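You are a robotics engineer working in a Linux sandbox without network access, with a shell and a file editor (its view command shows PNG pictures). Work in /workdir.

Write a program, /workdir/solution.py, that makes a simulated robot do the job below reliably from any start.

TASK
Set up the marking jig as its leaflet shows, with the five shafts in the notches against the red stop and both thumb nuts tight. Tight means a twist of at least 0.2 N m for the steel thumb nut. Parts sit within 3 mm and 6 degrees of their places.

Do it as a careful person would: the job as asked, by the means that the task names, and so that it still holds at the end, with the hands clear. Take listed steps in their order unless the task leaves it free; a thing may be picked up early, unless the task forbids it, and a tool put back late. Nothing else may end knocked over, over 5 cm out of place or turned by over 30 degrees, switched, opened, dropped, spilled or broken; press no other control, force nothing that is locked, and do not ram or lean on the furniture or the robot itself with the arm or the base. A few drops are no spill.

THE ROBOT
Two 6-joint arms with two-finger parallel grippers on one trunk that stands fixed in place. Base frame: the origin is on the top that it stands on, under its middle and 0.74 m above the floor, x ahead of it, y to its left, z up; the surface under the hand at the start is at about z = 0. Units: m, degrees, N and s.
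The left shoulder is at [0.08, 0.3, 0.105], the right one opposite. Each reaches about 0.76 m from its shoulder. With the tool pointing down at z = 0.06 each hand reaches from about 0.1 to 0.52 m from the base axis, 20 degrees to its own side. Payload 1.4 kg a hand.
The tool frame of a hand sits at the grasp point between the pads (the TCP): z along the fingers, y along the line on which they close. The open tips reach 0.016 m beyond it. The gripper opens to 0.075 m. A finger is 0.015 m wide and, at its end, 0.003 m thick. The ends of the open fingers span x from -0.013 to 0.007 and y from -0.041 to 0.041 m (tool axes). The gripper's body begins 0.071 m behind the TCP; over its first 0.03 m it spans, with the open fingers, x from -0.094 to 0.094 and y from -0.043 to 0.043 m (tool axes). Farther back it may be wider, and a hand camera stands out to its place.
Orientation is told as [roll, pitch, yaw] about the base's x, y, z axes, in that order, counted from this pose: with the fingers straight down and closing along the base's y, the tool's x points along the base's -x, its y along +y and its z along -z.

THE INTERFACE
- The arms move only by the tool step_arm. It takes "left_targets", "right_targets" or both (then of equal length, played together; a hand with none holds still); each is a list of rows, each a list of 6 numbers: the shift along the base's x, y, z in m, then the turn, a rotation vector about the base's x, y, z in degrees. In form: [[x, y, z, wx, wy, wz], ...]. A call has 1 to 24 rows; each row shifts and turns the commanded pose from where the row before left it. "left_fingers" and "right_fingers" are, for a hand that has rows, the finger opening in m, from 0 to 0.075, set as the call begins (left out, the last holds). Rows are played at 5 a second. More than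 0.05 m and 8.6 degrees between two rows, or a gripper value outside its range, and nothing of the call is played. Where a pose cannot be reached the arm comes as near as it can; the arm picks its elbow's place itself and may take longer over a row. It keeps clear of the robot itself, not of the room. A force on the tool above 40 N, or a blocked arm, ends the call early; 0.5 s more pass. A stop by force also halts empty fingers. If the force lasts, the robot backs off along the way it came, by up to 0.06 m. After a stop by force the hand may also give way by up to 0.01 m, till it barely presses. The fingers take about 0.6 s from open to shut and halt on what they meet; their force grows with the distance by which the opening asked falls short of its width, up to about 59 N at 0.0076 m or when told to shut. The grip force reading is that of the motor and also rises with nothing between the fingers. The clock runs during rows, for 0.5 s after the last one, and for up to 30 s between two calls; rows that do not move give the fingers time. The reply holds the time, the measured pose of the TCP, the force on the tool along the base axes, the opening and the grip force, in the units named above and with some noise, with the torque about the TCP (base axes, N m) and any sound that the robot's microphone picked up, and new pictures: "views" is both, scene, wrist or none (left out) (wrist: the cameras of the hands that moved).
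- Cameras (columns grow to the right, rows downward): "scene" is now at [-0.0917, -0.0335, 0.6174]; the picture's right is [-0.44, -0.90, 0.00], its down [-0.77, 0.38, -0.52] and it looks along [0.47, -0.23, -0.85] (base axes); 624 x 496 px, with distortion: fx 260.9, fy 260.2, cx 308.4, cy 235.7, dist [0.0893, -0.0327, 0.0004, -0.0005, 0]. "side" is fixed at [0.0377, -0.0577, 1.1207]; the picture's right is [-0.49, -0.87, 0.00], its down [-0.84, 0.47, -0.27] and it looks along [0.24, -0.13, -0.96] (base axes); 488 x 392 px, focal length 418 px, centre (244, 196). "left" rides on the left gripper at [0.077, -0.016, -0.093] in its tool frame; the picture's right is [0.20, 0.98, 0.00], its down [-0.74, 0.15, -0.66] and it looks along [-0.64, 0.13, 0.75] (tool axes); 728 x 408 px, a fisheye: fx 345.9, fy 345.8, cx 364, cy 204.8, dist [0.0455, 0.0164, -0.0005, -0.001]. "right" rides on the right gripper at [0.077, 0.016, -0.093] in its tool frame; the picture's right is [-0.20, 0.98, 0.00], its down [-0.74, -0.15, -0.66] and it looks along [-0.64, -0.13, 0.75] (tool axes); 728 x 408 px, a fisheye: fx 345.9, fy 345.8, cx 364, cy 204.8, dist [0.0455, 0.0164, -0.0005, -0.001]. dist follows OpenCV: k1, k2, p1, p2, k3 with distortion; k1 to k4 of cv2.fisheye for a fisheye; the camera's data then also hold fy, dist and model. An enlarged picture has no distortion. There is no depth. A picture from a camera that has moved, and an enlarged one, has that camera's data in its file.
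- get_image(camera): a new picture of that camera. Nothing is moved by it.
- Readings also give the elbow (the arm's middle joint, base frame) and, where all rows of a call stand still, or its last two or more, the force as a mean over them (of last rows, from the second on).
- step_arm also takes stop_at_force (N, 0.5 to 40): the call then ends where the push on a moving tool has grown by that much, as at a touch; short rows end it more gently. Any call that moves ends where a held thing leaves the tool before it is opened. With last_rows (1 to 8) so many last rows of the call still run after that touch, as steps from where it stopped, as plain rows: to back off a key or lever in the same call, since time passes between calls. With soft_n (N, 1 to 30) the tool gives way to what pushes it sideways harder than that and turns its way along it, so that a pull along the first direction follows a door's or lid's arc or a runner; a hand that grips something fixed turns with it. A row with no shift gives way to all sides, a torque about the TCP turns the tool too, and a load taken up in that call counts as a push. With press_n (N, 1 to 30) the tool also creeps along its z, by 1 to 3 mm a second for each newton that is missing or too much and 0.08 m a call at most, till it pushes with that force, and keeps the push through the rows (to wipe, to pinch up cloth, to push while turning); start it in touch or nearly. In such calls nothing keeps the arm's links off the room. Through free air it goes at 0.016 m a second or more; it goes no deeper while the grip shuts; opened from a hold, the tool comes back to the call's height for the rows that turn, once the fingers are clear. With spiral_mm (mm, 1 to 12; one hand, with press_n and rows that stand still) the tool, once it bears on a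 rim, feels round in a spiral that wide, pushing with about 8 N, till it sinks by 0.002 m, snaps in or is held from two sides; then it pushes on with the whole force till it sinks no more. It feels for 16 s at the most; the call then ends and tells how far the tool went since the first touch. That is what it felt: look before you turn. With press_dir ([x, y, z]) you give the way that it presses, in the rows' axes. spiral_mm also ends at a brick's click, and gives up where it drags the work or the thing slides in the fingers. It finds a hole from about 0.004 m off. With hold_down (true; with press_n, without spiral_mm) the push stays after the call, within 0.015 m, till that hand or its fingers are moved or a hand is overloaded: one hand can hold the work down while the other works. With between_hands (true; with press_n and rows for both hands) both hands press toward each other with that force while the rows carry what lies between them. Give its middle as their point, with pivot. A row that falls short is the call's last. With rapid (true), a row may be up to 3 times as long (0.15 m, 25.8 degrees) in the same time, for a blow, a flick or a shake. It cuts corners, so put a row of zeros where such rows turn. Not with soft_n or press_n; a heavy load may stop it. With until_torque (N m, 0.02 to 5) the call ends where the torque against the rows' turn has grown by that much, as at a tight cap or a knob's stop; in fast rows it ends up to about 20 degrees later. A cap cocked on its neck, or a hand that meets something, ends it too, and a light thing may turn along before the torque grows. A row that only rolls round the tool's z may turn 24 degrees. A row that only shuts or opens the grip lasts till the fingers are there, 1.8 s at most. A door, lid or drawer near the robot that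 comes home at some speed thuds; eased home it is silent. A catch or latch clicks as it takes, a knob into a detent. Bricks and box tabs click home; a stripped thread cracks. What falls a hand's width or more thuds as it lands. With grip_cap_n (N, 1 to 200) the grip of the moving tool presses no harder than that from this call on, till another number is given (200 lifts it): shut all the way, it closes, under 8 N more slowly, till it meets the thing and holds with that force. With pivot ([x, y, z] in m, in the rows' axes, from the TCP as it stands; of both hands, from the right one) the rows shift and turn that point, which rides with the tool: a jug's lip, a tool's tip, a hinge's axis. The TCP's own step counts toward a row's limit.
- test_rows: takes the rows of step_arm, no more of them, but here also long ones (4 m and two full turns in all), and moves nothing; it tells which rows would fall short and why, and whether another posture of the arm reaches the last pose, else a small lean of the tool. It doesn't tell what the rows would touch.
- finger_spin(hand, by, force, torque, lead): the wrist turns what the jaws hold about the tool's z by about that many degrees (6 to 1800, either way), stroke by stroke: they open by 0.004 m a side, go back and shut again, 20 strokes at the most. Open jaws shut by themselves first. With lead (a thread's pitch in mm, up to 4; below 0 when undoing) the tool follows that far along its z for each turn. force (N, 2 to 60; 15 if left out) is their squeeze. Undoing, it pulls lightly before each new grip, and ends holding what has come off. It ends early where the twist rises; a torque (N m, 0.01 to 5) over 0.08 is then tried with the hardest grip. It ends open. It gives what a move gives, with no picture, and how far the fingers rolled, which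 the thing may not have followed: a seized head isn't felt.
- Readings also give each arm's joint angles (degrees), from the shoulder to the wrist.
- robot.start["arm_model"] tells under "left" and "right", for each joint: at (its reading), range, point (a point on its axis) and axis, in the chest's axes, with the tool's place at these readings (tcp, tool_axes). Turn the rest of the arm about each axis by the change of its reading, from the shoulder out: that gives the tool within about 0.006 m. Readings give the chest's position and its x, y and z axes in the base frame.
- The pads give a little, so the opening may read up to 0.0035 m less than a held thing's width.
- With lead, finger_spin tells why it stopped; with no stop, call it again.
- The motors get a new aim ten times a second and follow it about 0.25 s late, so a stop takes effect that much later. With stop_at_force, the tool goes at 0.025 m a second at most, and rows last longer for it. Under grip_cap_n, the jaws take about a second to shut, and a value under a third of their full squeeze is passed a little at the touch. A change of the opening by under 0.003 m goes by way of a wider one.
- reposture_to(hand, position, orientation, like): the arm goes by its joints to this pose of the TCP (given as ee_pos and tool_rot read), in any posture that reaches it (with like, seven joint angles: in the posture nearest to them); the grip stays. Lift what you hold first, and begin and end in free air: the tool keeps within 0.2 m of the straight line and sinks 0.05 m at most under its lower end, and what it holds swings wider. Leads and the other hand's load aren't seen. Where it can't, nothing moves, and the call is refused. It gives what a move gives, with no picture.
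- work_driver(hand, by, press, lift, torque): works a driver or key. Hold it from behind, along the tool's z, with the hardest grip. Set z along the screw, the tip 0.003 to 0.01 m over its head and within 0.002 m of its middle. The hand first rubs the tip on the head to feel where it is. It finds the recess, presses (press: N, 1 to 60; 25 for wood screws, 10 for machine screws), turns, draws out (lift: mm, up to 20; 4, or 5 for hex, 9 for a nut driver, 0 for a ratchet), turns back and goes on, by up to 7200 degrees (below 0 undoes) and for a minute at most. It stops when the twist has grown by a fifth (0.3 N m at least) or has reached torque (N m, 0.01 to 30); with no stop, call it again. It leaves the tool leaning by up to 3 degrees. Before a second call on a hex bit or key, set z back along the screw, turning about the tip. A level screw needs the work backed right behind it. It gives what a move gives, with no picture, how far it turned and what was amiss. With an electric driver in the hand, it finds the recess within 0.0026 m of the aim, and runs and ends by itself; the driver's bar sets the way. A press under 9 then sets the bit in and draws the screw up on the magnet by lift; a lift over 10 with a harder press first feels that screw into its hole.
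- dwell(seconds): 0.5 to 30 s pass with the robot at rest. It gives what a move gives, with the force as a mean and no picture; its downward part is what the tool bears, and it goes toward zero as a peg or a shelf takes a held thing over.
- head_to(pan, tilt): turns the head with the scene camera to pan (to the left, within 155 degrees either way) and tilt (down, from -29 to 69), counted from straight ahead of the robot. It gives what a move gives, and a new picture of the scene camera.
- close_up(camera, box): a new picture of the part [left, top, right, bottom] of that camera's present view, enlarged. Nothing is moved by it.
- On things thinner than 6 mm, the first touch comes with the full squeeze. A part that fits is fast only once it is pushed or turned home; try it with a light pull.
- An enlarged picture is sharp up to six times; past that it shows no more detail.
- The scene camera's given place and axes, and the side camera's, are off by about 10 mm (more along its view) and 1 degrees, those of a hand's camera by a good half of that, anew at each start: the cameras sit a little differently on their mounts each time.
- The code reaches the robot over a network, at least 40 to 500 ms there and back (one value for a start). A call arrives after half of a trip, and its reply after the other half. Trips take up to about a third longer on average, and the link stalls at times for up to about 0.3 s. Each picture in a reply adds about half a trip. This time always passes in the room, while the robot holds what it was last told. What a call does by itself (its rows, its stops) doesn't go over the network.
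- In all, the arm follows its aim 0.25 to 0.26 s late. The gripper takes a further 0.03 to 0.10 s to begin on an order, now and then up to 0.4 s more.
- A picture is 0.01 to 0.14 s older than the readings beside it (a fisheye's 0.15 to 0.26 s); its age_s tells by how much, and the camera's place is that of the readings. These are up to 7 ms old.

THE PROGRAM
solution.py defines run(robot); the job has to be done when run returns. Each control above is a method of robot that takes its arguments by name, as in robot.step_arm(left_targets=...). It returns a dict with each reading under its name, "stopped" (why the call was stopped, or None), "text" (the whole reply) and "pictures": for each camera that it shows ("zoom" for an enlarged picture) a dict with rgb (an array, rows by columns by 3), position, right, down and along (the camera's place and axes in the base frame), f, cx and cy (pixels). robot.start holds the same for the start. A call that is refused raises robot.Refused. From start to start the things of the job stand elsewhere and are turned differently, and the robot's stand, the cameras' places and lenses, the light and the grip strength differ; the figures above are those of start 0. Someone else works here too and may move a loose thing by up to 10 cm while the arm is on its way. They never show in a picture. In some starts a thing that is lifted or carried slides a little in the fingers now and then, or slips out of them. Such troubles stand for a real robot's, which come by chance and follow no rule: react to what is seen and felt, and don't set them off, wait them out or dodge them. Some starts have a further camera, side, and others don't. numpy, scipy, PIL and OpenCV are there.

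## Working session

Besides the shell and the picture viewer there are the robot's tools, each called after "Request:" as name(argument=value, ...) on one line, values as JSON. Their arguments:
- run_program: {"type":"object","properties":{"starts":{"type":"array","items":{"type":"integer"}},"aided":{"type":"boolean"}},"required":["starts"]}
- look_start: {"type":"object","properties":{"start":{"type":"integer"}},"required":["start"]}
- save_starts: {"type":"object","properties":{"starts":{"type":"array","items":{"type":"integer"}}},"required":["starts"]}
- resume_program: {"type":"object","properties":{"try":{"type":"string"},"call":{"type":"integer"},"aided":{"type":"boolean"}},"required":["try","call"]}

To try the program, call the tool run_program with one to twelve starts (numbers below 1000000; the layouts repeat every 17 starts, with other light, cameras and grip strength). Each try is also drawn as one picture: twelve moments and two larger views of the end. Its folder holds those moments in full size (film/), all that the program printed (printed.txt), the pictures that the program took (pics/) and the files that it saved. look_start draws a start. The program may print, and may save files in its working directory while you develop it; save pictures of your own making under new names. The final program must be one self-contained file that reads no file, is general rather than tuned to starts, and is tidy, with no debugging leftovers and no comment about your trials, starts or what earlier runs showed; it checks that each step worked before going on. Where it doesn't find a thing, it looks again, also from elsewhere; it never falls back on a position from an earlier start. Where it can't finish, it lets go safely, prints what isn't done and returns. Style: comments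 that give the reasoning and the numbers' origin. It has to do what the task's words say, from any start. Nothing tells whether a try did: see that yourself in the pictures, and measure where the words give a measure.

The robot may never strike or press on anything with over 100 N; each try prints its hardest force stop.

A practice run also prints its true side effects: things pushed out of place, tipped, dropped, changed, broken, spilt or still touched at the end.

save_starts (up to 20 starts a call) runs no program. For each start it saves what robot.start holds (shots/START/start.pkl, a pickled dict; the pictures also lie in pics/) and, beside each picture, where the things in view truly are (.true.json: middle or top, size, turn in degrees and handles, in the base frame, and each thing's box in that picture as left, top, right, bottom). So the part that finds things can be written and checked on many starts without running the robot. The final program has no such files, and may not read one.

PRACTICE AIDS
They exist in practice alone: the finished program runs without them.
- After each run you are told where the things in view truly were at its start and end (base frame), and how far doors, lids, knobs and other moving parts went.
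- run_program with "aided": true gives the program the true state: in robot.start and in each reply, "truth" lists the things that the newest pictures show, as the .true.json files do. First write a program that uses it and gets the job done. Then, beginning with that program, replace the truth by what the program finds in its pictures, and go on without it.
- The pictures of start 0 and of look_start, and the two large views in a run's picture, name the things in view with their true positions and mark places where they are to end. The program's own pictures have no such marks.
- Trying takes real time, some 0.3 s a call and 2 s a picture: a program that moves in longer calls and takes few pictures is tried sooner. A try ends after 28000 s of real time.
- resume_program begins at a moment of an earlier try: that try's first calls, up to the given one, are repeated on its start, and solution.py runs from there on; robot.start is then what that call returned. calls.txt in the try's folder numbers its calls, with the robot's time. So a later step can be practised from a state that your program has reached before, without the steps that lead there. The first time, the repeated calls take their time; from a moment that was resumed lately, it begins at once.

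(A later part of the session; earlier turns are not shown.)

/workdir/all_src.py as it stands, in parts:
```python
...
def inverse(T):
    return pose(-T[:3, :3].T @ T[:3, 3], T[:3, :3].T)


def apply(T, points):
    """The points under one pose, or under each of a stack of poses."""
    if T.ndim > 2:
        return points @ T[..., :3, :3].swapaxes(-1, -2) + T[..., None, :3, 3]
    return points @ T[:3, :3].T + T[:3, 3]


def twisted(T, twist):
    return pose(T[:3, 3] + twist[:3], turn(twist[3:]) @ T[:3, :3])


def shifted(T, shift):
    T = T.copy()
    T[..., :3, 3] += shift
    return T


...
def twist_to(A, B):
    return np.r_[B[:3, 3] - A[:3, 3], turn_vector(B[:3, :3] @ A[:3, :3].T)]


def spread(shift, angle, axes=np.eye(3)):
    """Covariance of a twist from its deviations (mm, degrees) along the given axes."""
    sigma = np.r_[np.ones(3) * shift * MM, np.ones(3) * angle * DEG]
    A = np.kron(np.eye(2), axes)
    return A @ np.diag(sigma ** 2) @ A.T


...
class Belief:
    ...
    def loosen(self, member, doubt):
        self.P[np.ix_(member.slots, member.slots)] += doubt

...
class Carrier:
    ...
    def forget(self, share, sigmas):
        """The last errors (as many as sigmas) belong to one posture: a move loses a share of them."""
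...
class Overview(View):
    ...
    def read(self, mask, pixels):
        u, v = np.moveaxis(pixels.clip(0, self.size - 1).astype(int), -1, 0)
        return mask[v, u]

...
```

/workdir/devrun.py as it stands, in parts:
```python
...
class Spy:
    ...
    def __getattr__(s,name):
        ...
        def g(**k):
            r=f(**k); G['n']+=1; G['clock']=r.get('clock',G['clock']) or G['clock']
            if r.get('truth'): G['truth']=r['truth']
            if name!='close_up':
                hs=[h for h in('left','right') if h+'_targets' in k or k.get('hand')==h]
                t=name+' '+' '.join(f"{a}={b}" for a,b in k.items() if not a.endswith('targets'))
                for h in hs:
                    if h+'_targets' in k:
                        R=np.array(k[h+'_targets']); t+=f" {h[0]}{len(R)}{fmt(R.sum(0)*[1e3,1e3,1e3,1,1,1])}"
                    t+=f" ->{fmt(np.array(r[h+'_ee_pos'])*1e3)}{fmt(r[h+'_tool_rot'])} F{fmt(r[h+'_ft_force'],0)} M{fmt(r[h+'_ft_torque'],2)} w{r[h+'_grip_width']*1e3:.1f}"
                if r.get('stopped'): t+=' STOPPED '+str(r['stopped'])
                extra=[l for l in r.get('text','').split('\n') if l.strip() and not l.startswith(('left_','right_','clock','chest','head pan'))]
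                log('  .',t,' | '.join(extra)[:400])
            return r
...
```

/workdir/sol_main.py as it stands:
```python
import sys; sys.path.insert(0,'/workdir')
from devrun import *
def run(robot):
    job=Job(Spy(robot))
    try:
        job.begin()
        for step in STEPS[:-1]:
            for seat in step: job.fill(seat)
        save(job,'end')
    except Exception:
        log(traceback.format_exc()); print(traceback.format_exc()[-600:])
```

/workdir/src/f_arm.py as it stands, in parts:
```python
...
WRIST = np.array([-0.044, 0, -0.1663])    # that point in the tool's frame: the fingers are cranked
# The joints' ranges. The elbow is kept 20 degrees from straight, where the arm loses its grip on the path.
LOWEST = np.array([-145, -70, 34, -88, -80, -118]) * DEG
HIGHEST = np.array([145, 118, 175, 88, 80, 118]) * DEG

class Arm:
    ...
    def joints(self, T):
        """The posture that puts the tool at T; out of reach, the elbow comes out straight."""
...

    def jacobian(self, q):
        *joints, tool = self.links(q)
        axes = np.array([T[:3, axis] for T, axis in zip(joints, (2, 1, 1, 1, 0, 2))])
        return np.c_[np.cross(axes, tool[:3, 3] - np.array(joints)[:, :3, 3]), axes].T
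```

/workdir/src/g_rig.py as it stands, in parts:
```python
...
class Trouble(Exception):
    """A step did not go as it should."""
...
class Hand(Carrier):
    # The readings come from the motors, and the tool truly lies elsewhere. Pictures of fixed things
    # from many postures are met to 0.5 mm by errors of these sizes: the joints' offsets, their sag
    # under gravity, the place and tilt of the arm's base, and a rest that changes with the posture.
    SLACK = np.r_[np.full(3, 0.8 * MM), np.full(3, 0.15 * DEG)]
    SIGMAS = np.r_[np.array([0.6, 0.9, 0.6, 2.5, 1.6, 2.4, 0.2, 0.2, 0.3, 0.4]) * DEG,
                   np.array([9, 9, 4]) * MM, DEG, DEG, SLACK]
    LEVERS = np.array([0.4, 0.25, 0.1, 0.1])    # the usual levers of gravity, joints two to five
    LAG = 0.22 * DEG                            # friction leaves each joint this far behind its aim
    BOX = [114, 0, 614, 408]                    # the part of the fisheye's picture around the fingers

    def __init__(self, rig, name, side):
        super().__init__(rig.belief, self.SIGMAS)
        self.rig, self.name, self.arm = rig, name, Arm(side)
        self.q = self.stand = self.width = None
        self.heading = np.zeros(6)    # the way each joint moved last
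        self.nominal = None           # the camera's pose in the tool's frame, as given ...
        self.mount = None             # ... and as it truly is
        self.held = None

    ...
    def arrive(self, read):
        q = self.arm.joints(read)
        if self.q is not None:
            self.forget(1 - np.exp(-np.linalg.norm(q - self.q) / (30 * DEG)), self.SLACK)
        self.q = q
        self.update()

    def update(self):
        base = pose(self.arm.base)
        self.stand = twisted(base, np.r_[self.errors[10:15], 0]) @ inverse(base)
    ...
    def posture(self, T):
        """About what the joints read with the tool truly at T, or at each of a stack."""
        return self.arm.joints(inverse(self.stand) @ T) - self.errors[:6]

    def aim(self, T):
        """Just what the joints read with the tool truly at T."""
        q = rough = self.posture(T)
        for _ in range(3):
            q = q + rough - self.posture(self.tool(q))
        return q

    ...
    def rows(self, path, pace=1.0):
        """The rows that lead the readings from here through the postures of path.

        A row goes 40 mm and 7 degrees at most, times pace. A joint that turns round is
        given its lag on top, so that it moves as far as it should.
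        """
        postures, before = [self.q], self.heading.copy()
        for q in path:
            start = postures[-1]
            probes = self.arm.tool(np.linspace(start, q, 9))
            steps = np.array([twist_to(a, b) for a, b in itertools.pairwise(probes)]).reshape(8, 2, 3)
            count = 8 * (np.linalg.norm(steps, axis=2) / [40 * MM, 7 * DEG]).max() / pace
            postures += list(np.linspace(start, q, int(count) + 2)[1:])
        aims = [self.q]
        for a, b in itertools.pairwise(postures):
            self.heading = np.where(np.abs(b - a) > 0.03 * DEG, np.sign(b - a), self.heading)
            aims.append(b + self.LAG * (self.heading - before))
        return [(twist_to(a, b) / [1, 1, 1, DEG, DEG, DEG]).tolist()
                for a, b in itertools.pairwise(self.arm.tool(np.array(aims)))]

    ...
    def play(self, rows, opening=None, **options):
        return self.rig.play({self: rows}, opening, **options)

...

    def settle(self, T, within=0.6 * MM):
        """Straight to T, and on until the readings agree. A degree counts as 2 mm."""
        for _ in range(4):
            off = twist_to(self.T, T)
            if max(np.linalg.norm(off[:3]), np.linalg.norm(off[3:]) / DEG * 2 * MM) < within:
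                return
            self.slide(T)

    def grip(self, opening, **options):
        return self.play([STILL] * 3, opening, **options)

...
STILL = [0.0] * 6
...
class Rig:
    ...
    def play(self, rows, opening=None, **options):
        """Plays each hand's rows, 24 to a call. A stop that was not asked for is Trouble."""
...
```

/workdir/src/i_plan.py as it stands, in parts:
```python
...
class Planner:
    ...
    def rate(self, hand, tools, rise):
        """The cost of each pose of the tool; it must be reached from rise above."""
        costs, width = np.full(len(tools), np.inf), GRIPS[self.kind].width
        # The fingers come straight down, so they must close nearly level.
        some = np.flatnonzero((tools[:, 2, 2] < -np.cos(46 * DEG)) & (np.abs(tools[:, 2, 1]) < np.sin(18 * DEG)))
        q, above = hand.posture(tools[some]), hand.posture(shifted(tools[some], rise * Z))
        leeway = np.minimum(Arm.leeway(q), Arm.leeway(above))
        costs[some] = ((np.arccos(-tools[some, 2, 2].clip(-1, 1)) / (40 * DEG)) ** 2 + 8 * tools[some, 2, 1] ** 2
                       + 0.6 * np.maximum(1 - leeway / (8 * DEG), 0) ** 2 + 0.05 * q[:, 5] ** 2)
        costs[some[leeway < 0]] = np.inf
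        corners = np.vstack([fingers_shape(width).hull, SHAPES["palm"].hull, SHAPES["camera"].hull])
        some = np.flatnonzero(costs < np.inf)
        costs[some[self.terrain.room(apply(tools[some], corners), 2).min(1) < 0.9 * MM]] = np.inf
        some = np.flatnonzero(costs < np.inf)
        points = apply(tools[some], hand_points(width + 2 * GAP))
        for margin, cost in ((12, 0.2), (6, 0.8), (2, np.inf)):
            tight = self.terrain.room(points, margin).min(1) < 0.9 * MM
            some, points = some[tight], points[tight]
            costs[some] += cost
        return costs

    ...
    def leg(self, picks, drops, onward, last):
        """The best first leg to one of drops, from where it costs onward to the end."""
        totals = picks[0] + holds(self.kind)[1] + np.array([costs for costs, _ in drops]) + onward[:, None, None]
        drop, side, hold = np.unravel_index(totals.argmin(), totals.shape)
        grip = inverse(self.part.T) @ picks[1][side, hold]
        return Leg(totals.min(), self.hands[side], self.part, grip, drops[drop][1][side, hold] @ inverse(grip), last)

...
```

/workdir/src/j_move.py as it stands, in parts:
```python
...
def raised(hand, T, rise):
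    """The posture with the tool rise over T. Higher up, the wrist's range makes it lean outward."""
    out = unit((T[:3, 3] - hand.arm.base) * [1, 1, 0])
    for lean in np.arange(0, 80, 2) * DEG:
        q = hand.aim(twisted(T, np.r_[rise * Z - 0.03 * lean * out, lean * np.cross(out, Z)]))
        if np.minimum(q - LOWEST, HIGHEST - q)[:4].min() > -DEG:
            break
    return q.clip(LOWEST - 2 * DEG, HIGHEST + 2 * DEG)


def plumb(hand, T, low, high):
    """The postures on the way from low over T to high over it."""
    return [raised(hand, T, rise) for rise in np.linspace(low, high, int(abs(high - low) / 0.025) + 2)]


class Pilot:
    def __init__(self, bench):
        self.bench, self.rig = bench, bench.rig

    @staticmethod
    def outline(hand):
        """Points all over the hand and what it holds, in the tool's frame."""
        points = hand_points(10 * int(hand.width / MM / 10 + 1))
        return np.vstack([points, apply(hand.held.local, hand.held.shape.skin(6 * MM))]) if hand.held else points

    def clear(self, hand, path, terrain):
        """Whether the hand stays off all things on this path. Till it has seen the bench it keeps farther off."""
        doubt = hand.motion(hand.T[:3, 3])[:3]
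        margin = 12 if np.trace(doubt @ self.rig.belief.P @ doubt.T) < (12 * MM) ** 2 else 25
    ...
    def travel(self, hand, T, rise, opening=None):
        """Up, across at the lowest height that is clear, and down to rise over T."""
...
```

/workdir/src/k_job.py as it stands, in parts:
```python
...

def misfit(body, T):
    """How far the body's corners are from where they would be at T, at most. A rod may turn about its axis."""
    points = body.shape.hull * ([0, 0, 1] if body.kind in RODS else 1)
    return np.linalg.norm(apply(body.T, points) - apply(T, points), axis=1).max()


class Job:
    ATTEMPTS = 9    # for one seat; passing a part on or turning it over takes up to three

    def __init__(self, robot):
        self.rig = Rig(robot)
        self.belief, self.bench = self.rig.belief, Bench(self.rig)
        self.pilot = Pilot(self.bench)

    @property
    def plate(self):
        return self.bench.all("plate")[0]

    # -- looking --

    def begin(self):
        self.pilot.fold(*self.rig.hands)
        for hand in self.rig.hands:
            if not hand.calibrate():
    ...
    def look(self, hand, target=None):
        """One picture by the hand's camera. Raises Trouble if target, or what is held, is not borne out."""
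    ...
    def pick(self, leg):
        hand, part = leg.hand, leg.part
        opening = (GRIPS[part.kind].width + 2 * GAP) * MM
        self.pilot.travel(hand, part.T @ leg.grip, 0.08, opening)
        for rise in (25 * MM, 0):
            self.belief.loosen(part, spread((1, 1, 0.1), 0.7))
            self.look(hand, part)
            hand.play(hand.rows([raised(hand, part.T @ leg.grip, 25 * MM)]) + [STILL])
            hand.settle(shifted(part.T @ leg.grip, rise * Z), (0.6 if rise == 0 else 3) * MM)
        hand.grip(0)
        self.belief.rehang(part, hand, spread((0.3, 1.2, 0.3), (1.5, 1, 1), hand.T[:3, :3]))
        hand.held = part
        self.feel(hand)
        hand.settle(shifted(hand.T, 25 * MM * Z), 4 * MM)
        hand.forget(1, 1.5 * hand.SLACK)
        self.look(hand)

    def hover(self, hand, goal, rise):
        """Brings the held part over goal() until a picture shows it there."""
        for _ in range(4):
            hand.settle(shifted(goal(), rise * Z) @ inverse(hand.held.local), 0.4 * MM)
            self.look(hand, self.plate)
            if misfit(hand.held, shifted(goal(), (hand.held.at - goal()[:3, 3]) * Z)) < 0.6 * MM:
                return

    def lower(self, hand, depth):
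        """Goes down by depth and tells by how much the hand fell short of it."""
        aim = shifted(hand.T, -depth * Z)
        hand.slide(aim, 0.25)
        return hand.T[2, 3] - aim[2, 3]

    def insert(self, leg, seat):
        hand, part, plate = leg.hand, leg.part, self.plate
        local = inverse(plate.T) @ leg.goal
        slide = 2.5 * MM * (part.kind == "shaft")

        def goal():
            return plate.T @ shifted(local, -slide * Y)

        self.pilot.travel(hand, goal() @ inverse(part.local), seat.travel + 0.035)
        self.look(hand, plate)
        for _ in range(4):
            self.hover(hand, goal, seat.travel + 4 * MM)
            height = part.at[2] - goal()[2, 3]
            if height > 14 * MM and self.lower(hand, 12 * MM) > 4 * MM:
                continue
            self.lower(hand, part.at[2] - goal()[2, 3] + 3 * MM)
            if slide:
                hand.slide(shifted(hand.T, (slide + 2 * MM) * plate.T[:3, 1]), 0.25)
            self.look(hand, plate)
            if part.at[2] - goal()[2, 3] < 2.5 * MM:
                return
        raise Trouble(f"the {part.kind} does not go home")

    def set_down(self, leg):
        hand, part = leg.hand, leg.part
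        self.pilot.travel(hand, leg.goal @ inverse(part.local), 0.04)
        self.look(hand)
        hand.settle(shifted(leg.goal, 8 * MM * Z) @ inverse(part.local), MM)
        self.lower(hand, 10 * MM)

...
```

```bash
cd /workdir; python - <<'E'
def sub(p,*pairs):
    s=open(p).read()
    for a,b in zip(pairs[::2],pairs[1::2]):
        assert s.count(a)==1,(p,a,s.count(a)); s=s.replace(a,b)
    open(p,'w').write(s)
open('ed.py','w').write('''def sub(p,*pairs):
    p='/workdir/'+p; s=open(p).read()
    for a,b in zip(pairs[::2],pairs[1::2]):
        assert s.count(a)==1,(p,a,s.count(a)); s=s.replace(a,b)
    open(p,'w').write(s)
def cut(p,a,b,new):
    p='/workdir/'+p; s=open(p).read(); assert s.count(a)==1,(a,s.count(a)); i=s.index(a); j=s.index(b,i) if b else len(s)
    open(p,'w').write(s[:i]+new+s[j:])
''')
from ed import *
sub('src/f_arm.py','''# The joints' ranges. The elbow is kept 20 degrees from straight, where the arm loses its grip on the path.
LOWEST = np.array([-145, -70, 34, -88, -80, -118]) * DEG
HIGHEST = np.array([145, 118, 175, 88, 80, 118]) * DEG''','''# The joints' ranges. The elbow is kept 26 degrees from straight and the wrist 6 from its stop: at
# full stretch, a few millimetres of error in the reach come to several degrees in these two.
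LOWEST = np.array([-145, -70, 40, -84, -80, -117]) * DEG
HIGHEST = np.array([145, 118, 175, 84, 80, 117]) * DEG''')
cut('src/f_arm.py','    @staticmethod\n    def leeway','    def jacobian','')
sub('src/g_rig.py','''    @property
    def solids(self):''','''    def leeway(self, T):
        """How far each joint is from an end of its range, as it reads and as it truly stands."""
        q = np.array([self.posture(T), self.arm.joints(T)])
        return np.minimum(q - LOWEST, HIGHEST - q).min(0)

    @property
    def solids(self):''',
'''        self.heading = np.zeros(6)    # the way each joint moved last
''','''        self.lag = np.zeros(6)        # how far each joint is behind its aim
''',
"LAG = 0.22 * DEG                            # friction leaves each joint this far behind its aim",
"LAG = 0.2 * DEG                             # friction stops a joint about this far short of its aim",
'''            self.forget(1 - np.exp(-np.linalg.norm(q - self.q) / (30 * DEG)), self.SLACK)
''','''            self.forget(1 - np.exp(-np.linalg.norm(q - self.q) / (30 * DEG)), self.SLACK)
            # The farther a joint went, the surer it is to trail by the usual amount.
            moved = q - self.q
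            sure = np.minimum(np.abs(moved) / (2 * DEG), 1)
            self.lag = (1 - sure) * (self.lag - moved).clip(-2 * self.LAG, 2 * self.LAG) + sure * self.LAG * np.sign(moved)
''',
'''        A row goes 40 mm and 7 degrees at most, times pace. A joint that turns round is
        given its lag on top, so that it moves as far as it should.
        """
        postures, before = [self.q], self.heading.copy()
''','''        A row goes 40 mm and 7 degrees at most, times pace. A joint that is to move is
        given its lag on top, so that it moves as far as it should.
        """
        postures = [self.q]
''',
'''        aims = [self.q]
        for a, b in itertools.pairwise(postures):
            self.heading = np.where(np.abs(b - a) > 0.03 * DEG, np.sign(b - a), self.heading)
            aims.append(b + self.LAG * (self.heading - before))
''','''        aims, lead = [self.q + self.lag], self.lag
        for a, b in itertools.pairwise(postures):
            lead = lead + (self.LAG * np.sign(b - a) - lead) * np.minimum(np.abs(b - a) / (0.15 * DEG), 1)
            aims.append(b + lead)
        self.lag = aims[-1] - self.q
''')
cut('src/g_rig.py','    def settle(','    def grip(','''    def settle(self, T, within):
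        """Straight to T, and on until the readings agree. A degree counts as 1.5 mm."""
        for _ in range(3):
            off = twist_to(self.T, T)
            if max(np.linalg.norm(off[:3]), np.linalg.norm(off[3:]) / DEG * 1.5 * MM) < within:
                return
            self.slide(T)

''')
sub('src/i_plan.py','''        q, above = hand.posture(tools[some]), hand.posture(shifted(tools[some], rise * Z))
        leeway = np.minimum(Arm.leeway(q), Arm.leeway(above))
''','''        q = hand.posture(tools[some])
        leeway = np.minimum(hand.leeway(tools[some]), hand.leeway(shifted(tools[some], rise * Z))).min(1)
''')
cut('src/j_move.py','    for lean in np.arange','def plumb','''    for lean in np.arange(0, 80, 2) * DEG:
        leaning = twisted(T, np.r_[rise * Z - 0.03 * lean * out, lean * np.cross(out, Z)])
        if hand.leeway(leaning)[:4].min() > -2 * DEG:
            break
    return hand.aim(leaning).clip(LOWEST - 3 * DEG, HIGHEST + [0, 0, 0, 3 * DEG, 0, DEG])


''')
sub('src/k_job.py','''        for rise in (25 * MM, 0):
            self.belief.loosen(part, spread((1, 1, 0.1), 0.7))
            self.look(hand, part)
            hand.play(hand.rows([raised(hand, part.T @ leg.grip, 25 * MM)]) + [STILL])
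            hand.settle(shifted(part.T @ leg.grip, rise * Z), (0.6 if rise == 0 else 3) * MM)
        hand.grip(0)''','''        self.belief.loosen(part, spread((1.5, 1.5, 0.1), 1))
        self.look(hand, part)
        hand.play(hand.rows([raised(hand, part.T @ leg.grip, 25 * MM)]) + [STILL])
        self.belief.loosen(part, spread((1, 1, 0.1), 0.7))
        self.look(hand, part)
        hand.settle(shifted(part.T @ leg.grip, 25 * MM * Z), 3 * MM)
        hand.settle(part.T @ leg.grip, 1.5 * MM)
        hand.grip(0)''')
cut('src/k_job.py','    def hover(','    def set_down(','''    def hover(self, hand, goal, rise):
        """Brings the held part over goal(). Friction leaves it about 1 mm off, by chance, so it takes tries."""
        part = hand.held
        for tolerance in (None, 2, None, 0.8, 0.8, 1, 1, 1.3, 1.3, 1.6):
            if tolerance is None:
                self.look(hand, self.plate)
                continue
            off = ends(part.kind, part.T) - ends(part.kind, shifted(goal(), rise * Z))
            if np.linalg.norm(off * [1, 1, 0.4], axis=1).max() > tolerance * MM:
                hand.slide(shifted(goal(), rise * Z) @ inverse(part.local))

    @staticmethod
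    def lower(hand, depth):
        hand.slide(shifted(hand.T, -depth * Z), 0.25)

    @staticmethod
    def press(hand, force, **options):
        hand.play([STILL] * 4, press_n=force, press_dir=[0, 0, -1], **options)

    def insert(self, leg, seat):
        hand, part, plate = leg.hand, leg.part, self.plate
        local = inverse(plate.T) @ leg.goal
        slide = 3 * MM * (part.kind == "shaft")

        def goal():
            return plate.T @ shifted(local, -slide * Y)

        def height():
            return part.at[2] - goal()[2, 3]

        self.pilot.travel(hand, goal() @ inverse(part.local), seat.travel + 0.025)
        for _ in range(3):
            self.hover(hand, goal, seat.travel + 4 * MM)
            self.lower(hand, min(height() + 2 * MM, 13 * MM))
            if not slide and height() > seat.travel - 4 * MM:
                self.press(hand, 6)
            if not slide and height() > seat.travel - 4 * MM:
                self.press(hand, 10, spiral_mm=4)
            if slide or height() < seat.travel - 4 * MM:
                if height() > 2 * MM:
                    self.lower(hand, height())
                self.press(hand, 5)
                if slide:
                    hand.slide(shifted(hand.T, (slide + 3 * MM) * plate.T[:3, 1]), 0.25)
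                self.look(hand, plate)
                if height() < 3 * MM:
                    return
            hand.settle(shifted(hand.T, (seat.travel + 8 * MM - height()) * Z), 3 * MM)
        raise Trouble(f"the {part.kind} does not go home")

''')
cut('src/k_job.py','def misfit(','class Job','''def ends(kind, T):
    """The corners of a part at T; of a rod, which may turn about its axis, the two ends of that."""
    return apply(T, SHAPES[kind].hull * ([0, 0, 1] if kind in RODS else 1))


def misfit(body, T):
    return np.linalg.norm(ends(body.kind, body.T) - ends(body.kind, T), axis=1).max()


''')
sub('devrun.py',"not l.startswith(('left_','right_','clock','chest','head pan'))","not l.startswith(('left','right','clock','chest','head pan'))")
E
cp sol_main.py solution.py; python -c "import lib"
```

```text
(no output)
```

Request:
run_program(starts=[0,7,12], aided=true)

```text
start 0: the program ran to its end; ended at 715 s after 560 calls; force stops 0; side effects: jig shaft is still touched; picture: runs/011_start0/film.png
truly, at the start (base frame, m): jig plate middle [0.31, -0.259, 0.033], turned 85.0 degrees; locating dowel middle [0.392, 0.063, 0.021], turned -90.0 degrees; brass sleeve middle [0.2, -0.19, 0.016], turned -47.0 degrees; notched rail middle [0.176, -0.466, 0.011], turned -101.0 degrees; locating dowel middle [0.448, 0.063, 0.021], turned -90.0 degrees; brass sleeve middle [0.423, -0.124, 0.016], turned 50.0 degrees; notched rail middle [0.325, -0.51, 0.011], turned -111.0 degrees; red stop middle [0.402, -0.536, 0.014], turned -83.0 degrees; clamp bar middle [0.422, -0.271, 0.006], turned -88.0 degrees; steel shaft middle [0.369, 0.157, 0.006], turned 67.0 degrees; steel shaft middle [0.286, 0.032, 0.02], turned -94.0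 degrees; steel shaft middle [0.136, 0.019, 0.006], turned -18.0 degrees; steel shaft middle [0.282, -0.032, 0.02], turned -94.0 degrees; steel shaft middle [0.153, -0.124, 0.006], turned 58.0 degrees; steel thumb nut middle [0.368, -0.097, 0.01], turned 133.0 degrees; steel thumb nut middle [0.451, -0.009, 0.024], turned 157.0 degrees
truly, at the end (base frame, m): jig plate middle [0.31, -0.259, 0.033], turned 85.0 degrees; locating dowel middle [0.253, -0.299, 0.022], turned -29.0 degrees; brass sleeve middle [0.324, -0.155, 0.032], turned -71.0 degrees; notched rail middle [0.291, -0.257, 0.027], turned 86.0 degrees; locating dowel middle [0.261, -0.21, 0.022], turned 132.0 degrees; brass sleeve middle [0.307, -0.363, 0.032], turned 14.0 degrees; notched rail middle [0.339, -0.261, 0.027], turned 86.0 degrees; red stop middle [0.257, -0.255, 0.03], turned 85.0 degrees; clamp bar middle [0.422, -0.271, 0.006], turned -88.0 degrees; steel shaft middle [0.369, 0.157, 0.006], turned 67.0 degrees; steel shaft middle [0.315, -0.259, 0.04], turned -95.0 degrees; steel shaft middle [0.311, -0.323, 0.039], turned -95.0 degrees; steel shaft middle [0.322, -0.195, 0.04], turned -95.0 degrees; steel shaft middle [0.32, -0.227, 0.039], turned -95.0 degrees; steel thumb nut middle [0.368, -0.097, 0.01], turned 133.0 degrees; steel thumb nut middle [0.45, -0.01, 0.024], turned 157.0 degrees
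vrun.py", line 32, in g
    r=f(self,*a,**k)
  File "/workdir/all_src.py", line 1729, in carry_out
    self.insert(leg, seat)
    ~~~~~~~~~~~^^^^^^^^^^^
  File "/workdir/devrun.py", line 32, in g
    r=f(self,*a,**k)
  File "/workdir/all_src.py", line 1682, in insert
    self.look(hand, plate)
    ~~~~~~~~~^^^^^^^^^^^^^
  File "/workdir/devrun.py", line 47, in look
    try: return _look(self,hand,*a,**k)
                ~~~~~^^^^^^^^^^^^^^^^^^
  File "/workdir/all_src.py", line 1610, in look
    raise Trouble(f"the {target.kind} is not where it was")
lib.Trouble: the plate is not where it was

start 7: the program ran to its end; ended at 56 s after 25 calls; force stops 0; side effects: none; picture: runs/011_start7/film.png
truly, at the start (base frame, m): jig plate middle [0.264, -0.208, 0.033], turned -4.0 degrees; locating dowel middle [0.388, 0.066, 0.021], turned -92.0 degrees; brass sleeve middle [0.443, -0.247, 0.016], turned -65.0 degrees; notched rail middle [0.175, -0.497, 0.011], turned 65.0 degrees; locating dowel middle [0.444, 0.065, 0.021], turned -92.0 degrees; brass sleeve middle [0.414, 0.141, 0.016], turned -34.0 degrees; notched rail middle [0.255, -0.447, 0.011], turned -93.0 degrees; red stop middle [0.412, -0.555, 0.014], turned 95.0 degrees; clamp bar middle [0.265, -0.315, 0.006], turned 175.0 degrees; steel shaft middle [0.225, 0.116, 0.006], turned 108.0 degrees; steel shaft middle [0.082, -0.075, 0.006], turned 171.0 degrees; steel shaft middle [0.28, 0.005, 0.02], turned -90.0 degrees; steel shaft middle [0.218, -0.099, 0.006], turned -103.0 degrees; steel shaft middle [0.28, -0.059, 0.02], turned -90.0 degrees; steel thumb nut middle [0.416, -0.074, 0.024], turned 172.0 degrees; steel thumb nut middle [0.486, -0.113, 0.01], turned -153.0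 degrees
truly, at the end (base frame, m): jig plate middle [0.264, -0.208, 0.033], turned -4.0 degrees; locating dowel middle [0.388, 0.066, 0.021], turned -92.0 degrees; brass sleeve middle [0.443, -0.247, 0.016], turned -65.0 degrees; notched rail middle [0.175, -0.497, 0.011], turned 65.0 degrees; locating dowel middle [0.444, 0.065, 0.021], turned -92.0 degrees; brass sleeve middle [0.414, 0.141, 0.016], turned -34.0 degrees; notched rail middle [0.255, -0.447, 0.011], turned -93.0 degrees; red stop middle [0.412, -0.555, 0.014], turned 95.0 degrees; clamp bar middle [0.265, -0.315, 0.006], turned 175.0 degrees; steel shaft middle [0.225, 0.116, 0.006], turned 108.0 degrees; steel shaft middle [0.082, -0.075, 0.006], turned 171.0 degrees; steel shaft middle [0.28, 0.005, 0.02], turned -90.0 degrees; steel shaft middle [0.218, -0.099, 0.006], turned -103.0 degrees; steel shaft middle [0.28, -0.059, 0.02], turned -90.0 degrees; steel thumb nut middle [0.416, -0.074, 0.024], turned 172.0 degrees; steel thumb nut middle [0.486, -0.113, 0.01], turned -153.0 degrees

  File "/workdir/devrun.py", line 32, in g
    r=f(self,*a,**k)
  File "/workdir/all_src.py", line 1727, in carry_out
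    self.pick(leg)
    ~~~~~~~~~^^^^^
  File "/workdir/devrun.py", line 32, in g
    r=f(self,*a,**k)
  File "/workdir/all_src.py", line 1627, in pick
    self.look(hand, part)
    ~~~~~~~~~^^^^^^^^^^^^
  File "/workdir/devrun.py", line 47, in look
    try: return _look(self,hand,*a,**k)
                ~~~~~^^^^^^^^^^^^^^^^^^
  File "/workdir/all_src.py", line 1610, in look
    raise Trouble(f"the {target.kind} is not where it was")
lib.Trouble: the dowel is not where it was

start 12: the program ran to its end; ended at 67 s after 32 calls; force stops 0; side effects: jig dowel is still touched; picture: runs/011_start12/film.png
truly, at the start (base frame, m): jig plate middle [0.265, -0.009, 0.033], turned -1.0 degrees; locating dowel middle [0.413, 0.371, 0.021], turned -98.0 degrees; brass sleeve middle [0.323, 0.414, 0.016], turned -122.0 degrees; notched rail middle [0.24, -0.304, 0.011], turned -33.0 degrees; locating dowel middle [0.468, 0.363, 0.021], turned -98.0 degrees; brass sleeve middle [0.18, 0.344, 0.016], turned -29.0 degrees; notched rail middle [0.194, -0.181, 0.011], turned 166.0 degrees; red stop middle [0.428, -0.22, 0.014], turned -60.0 degrees; clamp bar middle [0.453, 0.004, 0.006], turned -88.0 degrees; steel shaft middle [0.204, 0.46, 0.006], turned -26.0 degrees; steel shaft middle [0.299, 0.269, 0.02], turned -92.0 degrees; steel shaft middle [0.298, 0.237, 0.02], turned -92.0 degrees; steel shaft middle [0.297, 0.205, 0.02], turned -92.0 degrees; steel shaft middle [0.105, 0.148, 0.006], turned 82.0 degrees; steel thumb nut middle [0.353, 0.151, 0.01], turned 173.0 degrees; steel thumb nut middle [0.442, 0.24, 0.024], turned -70.0 degrees
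truly, at the end (base frame, m): jig plate middle [0.265, -0.009, 0.033], turned -1.0 degrees; locating dowel middle [0.222, 0.062, 0.043], turned -172.0 degrees; brass sleeve middle [0.323, 0.414, 0.016], turned -122.0 degrees; notched rail middle [0.24, -0.304, 0.011], turned -33.0 degrees; locating dowel middle [0.468, 0.363, 0.021], turned -98.0 degrees; brass sleeve middle [0.18, 0.344, 0.016], turned -29.0 degrees; notched rail middle [0.194, -0.181, 0.011], turned 166.0 degrees; red stop middle [0.428, -0.22, 0.014], turned -60.0 degrees; clamp bar middle [0.453, 0.004, 0.006], turned -88.0 degrees; steel shaft middle [0.204, 0.46, 0.006], turned -26.0 degrees; steel shaft middle [0.299, 0.269, 0.02], turned -92.0 degrees; steel shaft middle [0.298, 0.237, 0.02], turned -92.0 degrees; steel shaft middle [0.297, 0.205, 0.02], turned -92.0 degrees; steel shaft middle [0.105, 0.148, 0.006], turned 82.0 degrees; steel thumb nut middle [0.353, 0.151, 0.01], turned 173.0 degrees; steel thumb nut middle [0.442, 0.24, 0.024], turned -70.0 degrees
e "/workdir/devrun.py", line 32, in g
    r=f(self,*a,**k)
  File "/workdir/all_src.py", line 1670, in insert
    self.hover(hand, goal, seat.travel + 4 * MM)
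    ~~~~~~~~~~^^^^^^^^^^^^^^^^^^^^^^^^^^^^^^^^^^
  File "/workdir/all_src.py", line 1643, in hover
    self.look(hand, self.plate)
    ~~~~~~~~~^^^^^^^^^^^^^^^^^^
  File "/workdir/devrun.py", line 47, in look
    try: return _look(self,hand,*a,**k)
                ~~~~~^^^^^^^^^^^^^^^^^^
  File "/workdir/all_src.py", line 1610, in look
    raise Trouble(f"the {target.kind} is not where it was")
lib.Trouble: the plate is not where it was
```

```bash
cd /workdir/runs; cat > ../lg.sh <<'E'
#!/bin/bash
# lg.sh run from to : log lines by call number
awk -v a=$2 -v b=$3 '{n=substr($1,2)+0; if(n>=a&&n<=b)print}' /workdir/runs/$1/log.txt | sed -e 's/ sd\[[^>]*>.*//' -e 's/step_arm //' -e 's/ M\[[^]]*\]//' -e 's/ x\[[^]]*\]//' -e 's/ cpu[0-9.]*//' -e 's/000000[0-9]*//' | grep -v "${4:-@@@}" | cut -c1-${5:-210}
E
chmod +x ../lg.sh; grep -h "LEG\|TROUBLE" 011_start0/log.txt | cut -c1-150; ../lg.sh 011_start7 20 30; ../lg.sh 011_start12 20 40;  ../lg.sh 011_start0 545 560
```

```text
[20 13s] LEG dowel right cost0.3 last=True from[395 56 21] tilt8 to[259 -308 21] tilt7 grip[-0 -0 18] cpu77
[44 77s] LEG dowel right cost0.5 last=True from[450 56 21] tilt15 to[264 -217 22] tilt15 grip[0 1 18] cpu80
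[72 116s] LEG stop right cost0.1 last=True from[406 -543 14] tilt0 to[261 -262 29] tilt0 grip[1 0 5] cpu83
[96 149s] LEG rail right cost0.3 last=True from[180 -475 11] tilt0 to[295 -265 26] tilt0 grip[1 0 8] cpu87
[120 185s] LEG rail right cost0.1 last=True from[330 -518 11] tilt1 to[343 -268 26] tilt0 grip[1 0 7] cpu90
[145 223s] LEG sleeve right cost0.2 last=True from[426 -131 15] tilt1 to[311 -370 31] tilt0 grip[-1 -1 15] cpu93
[168 254s] LEG sleeve right cost0.2 last=True from[203 -198 15] tilt1 to[327 -163 31] tilt0 grip[-1 -0 15] cpu97
[189 280s] LEG shaft right cost0.2 last=True from[139 10 6] tilt1 to[314 -330 39] tilt0 grip[-11 -0 1] cpu101
[212 311s] LEG shaft right cost0.4 last=True from[317 -330 40] tilt1 to[313 -330 39] tilt0 grip[-11 0 1] cpu105
[233 335s] LEG shaft right cost0.2 last=True from[284 -39 20] tilt2 to[316 -298 39] tilt0 grip[-11 0 -1] cpu109
[256 363s] LEG shaft right cost0.4 last=True from[318 -298 39] tilt1 to[315 -298 39] tilt0 grip[-11 -0 -1] cpu113
[276 386s] LEG shaft right cost0.4 last=True from[319 -298 39] tilt1 to[315 -298 39] tilt0 grip[-11 -0 -1] cpu117
[299 412s] LEG shaft right cost0.4 last=True from[318 -298 39] tilt2 to[315 -298 39] tilt0 grip[-11 -0 -1] cpu121
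[322 438s] LEG shaft right cost0.4 last=True from[320 -298 39] tilt2 to[315 -298 39] tilt0 grip[-11 -0 -1] cpu125
[342 461s] LEG shaft right cost0.4 last=True from[319 -298 39] tilt1 to[315 -298 39] tilt0 grip[-11 -0 -1] cpu129
[365 487s] LEG shaft right cost0.4 last=True from[318 -298 39] tilt1 to[315 -298 39] tilt0 grip[-11 -0 -1] cpu134
[387 512s] LEG shaft right cost0.4 last=True from[318 -298 39] tilt2 to[316 -298 39] tilt0 grip[-11 -0 -1] cpu138
[408 534s] LEG shaft right cost0.4 last=True from[319 -298 39] tilt2 to[315 -298 39] tilt0 grip[-11 -0 -1] cpu141
[432 561s] LEG shaft right cost0.3 last=True from[288 25 20] tilt1 to[318 -266 39] tilt0 grip[-11 0 -1] cpu145
[456 591s] LEG shaft right cost0.3 last=True from[155 -132 6] tilt3 to[320 -235 39] tilt0 grip[-11 -0 1] cpu148
[477 622s] LEG shaft right cost0.4 last=True from[324 -235 40] tilt2 to[321 -235 39] tilt0 grip[-11 0 1] cpu151
[498 645s] LEG shaft right cost0.4 last=True from[325 -235 40] tilt1 to[321 -235 39] tilt0 grip[-11 0 1] cpu155
[518 667s] LEG shaft right cost0.4 last=True from[320 -299 40] tilt1 to[323 -203 39] tilt0 grip[-11 -0 -1] cpu158
[543 696s] LEG shaft right cost0.4 last=True from[326 -203 39] tilt2 to[323 -203 39] tilt0 grip[-11 -1 -1] cpu162
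[560 714s] TROUBLE the plate is not where it was
[20 13s] THINGS plate[250 -199 0] board[396 20 -0] rack[262 15 -0] leaflet[512 -234 0] leaflet[508 488 0] bar[252 -305 6] stop[402 -543 14] rail[165 -489 11] rail[244 -437 11] shaft[205 125 6] shaft[201 -90 6] 
[20 13s] SAVED leg
[20 13s] LEG dowel left cost0.1 last=True from[425 78 20] tilt7 to[209 -143 21] tilt8 grip[1 2 18]
[20 13s] PICK
[21 49s]   . left_fingers=0.018 l12[68.4 0.5 -329.8 -0.3 80.9 0.4] ->[315.2 302.2 184.9][0.3 -30.3 0.0] F[-0 -0 -0] w18.2 
[22 53s]   . left_fingers=0.018 l17[108.7 -223.9 -66.7 13.0 19.1 -33.1] ->[422.8 77.7 119.6][0.7 -7.2 -33.2] F[-3 1 -0] w18.2 
[23 53s]     see board s0.64 n338 z2.1 off[13.7 -3.1 -5.7 -0.1 -4.0 -1.0]
[23 53s]     see sleeve s0.29 n86 z1.2 off[0.7 0.2 -0.4 -0.0 0.3 -0.1]
[23 53s]     see nut s0.30 n80 z2.4 off[1.2 0.1 -2.6 0.4 -0.4 0.0]
[23 53s]     see dowel s0.62 n25 z2.8 off[4.2 -0.6 -0.1 -0.2 0.7 -0.0]
[23 53s]   look tool[416.7 80.9 123.9] dowel@plate[162.4 285.5 20.5] z[0.014 -0.004 1.000] TRUE[160.5 284.9 21.0] tilt0
[24 55s]   .  l3[13.4 0.7 -59.1 -0.4 -3.4 -0.2] ->[436.4 76.3 55.9][1.8 -9.8 -33.7] F[-2 1 0] w18.2 
[25 55s]     see board s0.31 n283 z1.8 off[0.5 -1.7 0.5 -0.2 0.1 -0.0]
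[25 55s]     see sleeve s0.05 n102 z0.3 off[0.4 0.1 0.1 0.0 0.1 -0.0]
[25 55s]     see nut s0.26 n92 z2.3 off[3.2 0.5 -0.4 0.2 0.3 0.1]
[25 55s]     see dowel s0.44 n30 z0.8 off[0.9 0.5 0.2 -0.2 0.2 -0.0]
[25 55s] TROUBLE the dowel is not where it was
[25 55s]   look tool[429.7 78.7 59.5] dowel@plate[162.4 285.5 20.5] z[0.014 -0.004 1.000] TRUE[160.5 284.9 21.0] tilt0
[25 55s] Traceback (most recent call last):
[20 14s] THINGS plate[270 -14 1] board[439 303 -1] rack[304 231 0] leaflet[525 67 1] bar[457 -2 6] stop[431 -225 14] rail[198 -185 11] rail[243 -309 11] shaft[211 455 6] shaft[110 144 6] shaft[304 231 20] shaft
[20 14s] SAVED leg
[20 14s] LEG dowel left cost0.0 last=True from[420 365 20] tilt0 to[227 40 22] tilt0 grip[-0 1 18]
[20 14s] PICK
[21 51s]   . left_fingers=0.018 l12[69.3 -2.0 -330.4 -0.3 81.0 -0.5] ->[317.1 299.1 184.1][-0.3 -30.2 0.3] F[-1 -1 2] w18.1 
[22 53s]   . left_fingers=0.018 l8[102.4 67.1 -63.9 -3.6 29.8 14.6] ->[417.4 365.4 115.9][0.2 0.3 14.4] F[-4 -0 -2] w18.1 
[23 53s]     see board s0.89 n386 z3.6 off[1.5 17.5 -1.8 2.8 -5.2 -1.9]
[23 53s]     see sleeve s0.63 n88 z2.0 off[-0.7 -0.1 1.7 0.3 -0.1 -0.1]
[23 53s]     see nut s0.63 n95 z1.3 off[0.1 -0.3 0.6 -0.1 -0.1 0.0]
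[23 53s]     see dowel s0.71 n24 z0.6 off[-0.4 0.3 -0.1 -0.4 -0.5 -0.0]
[23 53s]   look tool[425.4 353.6 116.4] dowel@plate[139.6 382.8 19.5] z[-0.005 0.007 1.000] TRUE[141.3 382.5 21.0] tilt0
[24 55s]   .  l3[-5.5 12.7 -51.1 2.7 -5.7 -2.3] ->[412.3 377.5 65.6][1.3 -5.4 12.4] F[2 1 1] w18.1 
[25 55s]     see board s0.86 n356 z2.2 off[0.5 1.0 1.0 0.1 -0.3 -0.0]
[25 55s]     see sleeve s0.59 n102 z1.8 off[0.4 0.2 -0.7 0.1 0.1 0.3]
[25 55s]     see nut s0.63 n38 z0.8 off[-0.1 -0.0 0.3 0.2 0.1 0.0]
[25 55s]     see dowel s0.72 n28 z0.3 off[0.1 -0.1 -0.0 0.3 -0.0 0.0]
[25 55s]   look tool[418.8 364.1 63.3] dowel@plate[139.9 382.8 19.4] z[-0.005 0.002 1.000] TRUE[141.3 382.5 21.0] tilt0
[26 58s]   .  l4[0.2 1.1 -27.5 0.3 0.1 -0.0] ->[413.0 378.7 42.1][1.7 -5.8 12.3] F[0 -0 1] w18.1 
[27 59s]   .  l2[0.3 -0.2 -1.3 0.0 -0.1 0.2] ->[413.7 378.7 40.4][1.9 -6.0 12.6] F[3 0 2] w18.1 
[28 60s]   . left_fingers=0.0 l3[0.0 0.0 0.0 0.0 0.0 0.0] ->[412.9 378.8 38.9][1.7 -5.8 12.5] F[1 0 0] w6.7 
[29 62s]   .  l4[-0.0 -0.6 27.9 0.1 -0.4 -0.0] ->[413.3 378.6 61.6][1.8 -5.7 12.5] F[0 -0 -1] w6.7 
[30 62s]     see dowel* s0.41 n24 z1.2 off[0.4 0.7 0.4 -0.5 -1.0 -0.0]
[30 62s]     see dowel* s0.54 n33 z3.1 off[3.5 -1.4 5.0 2.2 -5.0 0.1]
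[30 62s]     see board s0.85 n337 z1.1 off[-0.8 -0.1 0.3 0.1 -0.2 -0.1]
[30 62s]     see sleeve s0.63 n104 z1.8 off[0.4 0.3 -0.7 -0.1 0.2 -0.0]
[30 62s]     see dowel s0.53 n28 z0.9 off[0.4 0.4 -0.3 0.0 -0.1 0.0]
[30 62s]   look tool[419.9 365.5 59.7] held[-4.4 -2.3 11.8] z[0.09 -0.02 -1.00] dowel@plate[145.3 382.4 47.1] z[-0.086 -0.042 0.995] TRUE[141.3 383.5 43.0] tilt0
[30 62s] INSERT
[31 66s]   .  l15[-199.9 -340.7 -6.3 3.3 6.5 -74.1] ->[212.4 38.4 58.7][2.4 1.8 -61.5] F[2 -3 1] w6.7 
[32 66s]     see dowel* s0.40 n32 z0.4 off[0.0 0.0 0.1 0.1 -0.1 -0.0]
[32 66s]     see dowel* s0.34 n27 z0.7 off[0.3 -0.5 0.5 -1.9 -1.5 0.1]
[32 66s]     see rail s0.27 n235 z3.0 off[2.3 -7.5 15.0 -1.6 0.4 -0.0]
[32 66s]     see rack s0.71 n290 z3.7 off[-2.3 -11.1 0.8 -1.2 0.1 0.2]
[32 66s]     see plate s0.35 n569 z3.7 off[-1.9 -0.4 3.7 -0.8 0.1 -0.3]
[32 66s] TROUBLE the plate is not where it was
[32 66s]   look tool[226.8 54.4 64.4] held[-4.2 -2.4 11.5] z[0.10 -0.02 -1.00] dowel@plate[-45.7 64.2 51.7] z[-0.004 -0.023 1.000] TRUE[-44.2 70.2 43.0] tilt7
[32 66s] Traceback (most recent call last):
[545 698s]     see rail s0.88 n370 z1.0 off[0.3 -0.4 -0.1 -0.0 -0.0 -0.0]
[545 698s]     see rail s0.85 n305 z2.2 off[-0.0 -0.1 -0.3 -0.1 0.1 -0.0]
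[545 698s]     see rack s0.79 n217 z2.0 off[-0.1 0.1 0.6 0.1 0.0 0.0]
[545 698s]     see shaft s0.90 n125 z0.6 off[0.3 -0.0 -0.1 -0.0 -0.6 0.1]
[545 698s]   look tool[327.3 -202.7 131.6] shaft@plate[64.1 -7.7 37.7] z[-0.003 0.999 -0.037] TRUE[63.9 -7.5 39.0] tilt7
[546 700s]   .  r3[-0.5 0.7 -60.4 -0.2 -0.3 0.2] ->[320.7 -189.5 74.6][3.0 -4.7 -4.8] F[2 -0 2] w22.1 
[547 700s]     see rail s0.87 n362 z2.5 off[0.1 1.1 -0.5 -0.0 -0.0 0.1]
[547 700s]     see rail s0.86 n321 z0.9 off[-0.0 -0.0 0.0 -0.0 -0.0 -0.0]
[547 700s]     see rack s0.76 n150 z3.0 off[-0.5 0.1 0.8 0.1 0.0 0.1]
[547 700s]     see shaft s0.89 n131 z0.7 off[-0.3 0.1 -0.1 0.0 0.4 -0.0]
[547 700s]   look tool[325.2 -204.6 73.3] shaft@plate[64.1 -7.5 37.6] z[-0.002 1.000 -0.030] TRUE[63.9 -7.5 39.0] tilt7
[548 702s]   .  r2[1.8 3.4 3.8 0.6 0.1 0.4] ->[323.5 -187.5 77.5][3.4 -5.0 -4.4] F[-1 0 -1] w22.1 
[549 703s]   .  r4[-0.3 -1.1 -27.6 -0.0 0.2 -0.5] ->[323.8 -187.8 51.3][3.3 -4.7 -4.8] F[0 1 1] w22.1 
[550 704s]   . right_fingers=0.0 r3[0.0 0.0 0.0 0.0 0.0 0.0] ->[323.4 -188.3 50.2][3.1 -4.4 -4.8] F[-1 -0 1] w10.9 
[551 706s]   .  r4[0.3 0.0 27.7 0.0 -0.1 0.0] ->[323.4 -187.3 72.8][3.1 -4.4 -4.9] F[0 -0 -2] w10.9 
[552 706s]     see shaft* s0.84 n100 z0.8 off[-0.4 -0.2 0.5 -0.0 0.8 -0.2]
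[552 706s]     see rail s0.85 n326 z0.9 off[-0.3 0.8 0.4 0.0 0.1 0.0]
[552 706s]     see rail s0.90 n345 z1.4 off[0.1 -0.0 -0.1 -0.1 0.1 -0.0]
[552 706s]     see rack s0.79 n146 z1.2 off[0.0 0.0 0.2 0.0 -0.0 -0.0]
[552 706s]   look tool[328.3 -202.7 71.3] held[1.9 -0.1 10.5] z[1.00 0.00 -0.01] shaft@plate[64.4 -8.2 59.4] z[0.001 1.000 -0.015] TRUE[65.0 -8.4 61.0] tilt8
[552 706s] INSERT
[553 708s]   .  r4[0.0 -1.0 6.4 -0.2 1.2 0.2] ->[322.8 -188.7 83.5][2.9 -3.7 -4.9] F[0 2 -1] w10.9 
[554 708s]     see shaft* s0.83 n100 z0.3 off[-0.1 0.0 0.2 -0.0 0.2 -0.0]
[554 708s]     see rail s0.85 n375 z2.9 off[-0.2 -0.8 -0.2 -0.0 0.0 -0.0]
[554 708s]     see rail s0.87 n315 z1.5 off[-0.0 -0.1 -0.1 -0.0 0.1 -0.0]
[554 708s]     see rack s0.77 n164 z1.6 off[0.2 0.0 0.0 0.0 -0.0 -0.0]
[554 708s]     see plate s0.69 n369 z0.9 off[0.0 -0.0 -0.0 -0.0 -0.0 0.0]
[554 708s]   look tool[328.0 -202.7 82.5] held[2.0 -0.0 10.3] z[1.00 0.00 -0.02] shaft@plate[64.4 -7.7 70.8] z[-0.000 1.000 -0.001] TRUE[64.9 -7.4 72.0] tilt8
[555 710s]   .  r3[0.0 -0.6 -25.3 0.1 -0.0 -0.0] ->[323.5 -188.3 59.4][2.8 -3.5 -4.9] F[1 0 0] w10.9 
[556 710s]     see shaft* s0.85 n100 z0.3 off[-0.1 0.0 0.1 0.0 0.2 -0.0]
[556 710s]     see rail s0.86 n317 z1.1 off[0.3 -0.0 0.0 0.0 0.0 -0.0]
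[556 710s]     see rail s0.90 n332 z2.0 off[0.2 -0.0 -0.2 -0.0 -0.0 -0.0]
[556 710s]     see bar s0.80 n217 z1.9 off[0.1 -0.0 0.2 -0.0 -0.1 -0.0]
[556 710s]     see plate s0.68 n367 z0.9 off[0.0 -0.0 -0.0 -0.0 -0.0 -0.0]
[556 710s]   look tool[328.0 -202.7 58.9] held[2.1 -0.0 10.2] z[1.00 0.00 -0.02] shaft@plate[64.4 -7.6 47.5] z[0.000 1.000 0.010] TRUE[64.9 -7.4 49.0] tilt8
[557 712s]   .  r3[0.5 0.2 -13.0 -0.0 0.1 -0.0] ->[324.0 -188.0 50.3][2.7 -3.4 -4.9] F[2 0 4] w10.9 
[558 713s]   . press_n=5 press_dir=[0, 0, -1] r4[0.0 0.0 0.0 0.0 0.0 0.0] ->[323.9 -187.7 50.1][2.7 -3.5 -4.8] F[2 0 6] w10.9 
[559 714s]   .  r2[-6.4 3.8 2.5 0.3 -0.5 0.1] ->[321.5 -186.4 50.3][3.2 -4.6 -4.8] F[2 -2 3] w10.9 
[560 714s]     see shaft* s0.86 n100 z0.2 off[-0.0 0.0 0.0 -0.0 -0.2 0.0]
[560 714s]     see rail s0.48 n218 z3.1 off[-0.1 0.5 -0.8 -0.0 0.0 0.1]
[560 714s]     see rail s0.55 n252 z3.6 off[-0.2 0.6 -0.7 -0.0 -0.0 0.1]
[560 714s]     see plate s0.42 n370 z1.6 off[0.1 -0.1 -0.5 0.0 0.0 -0.0]
[560 714s] TROUBLE the plate is not where it was
[560 714s]   look tool[326.0 -200.9 49.4] held[2.1 -0.0 10.2] z[1.00 0.00 -0.02] shaft@plate[66.2 -5.6 37.8] z[-0.003 1.000 -0.013] TRUE[64.8 -6.4 40.0] tilt8
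[560 714s] Traceback (most recent call last):
```

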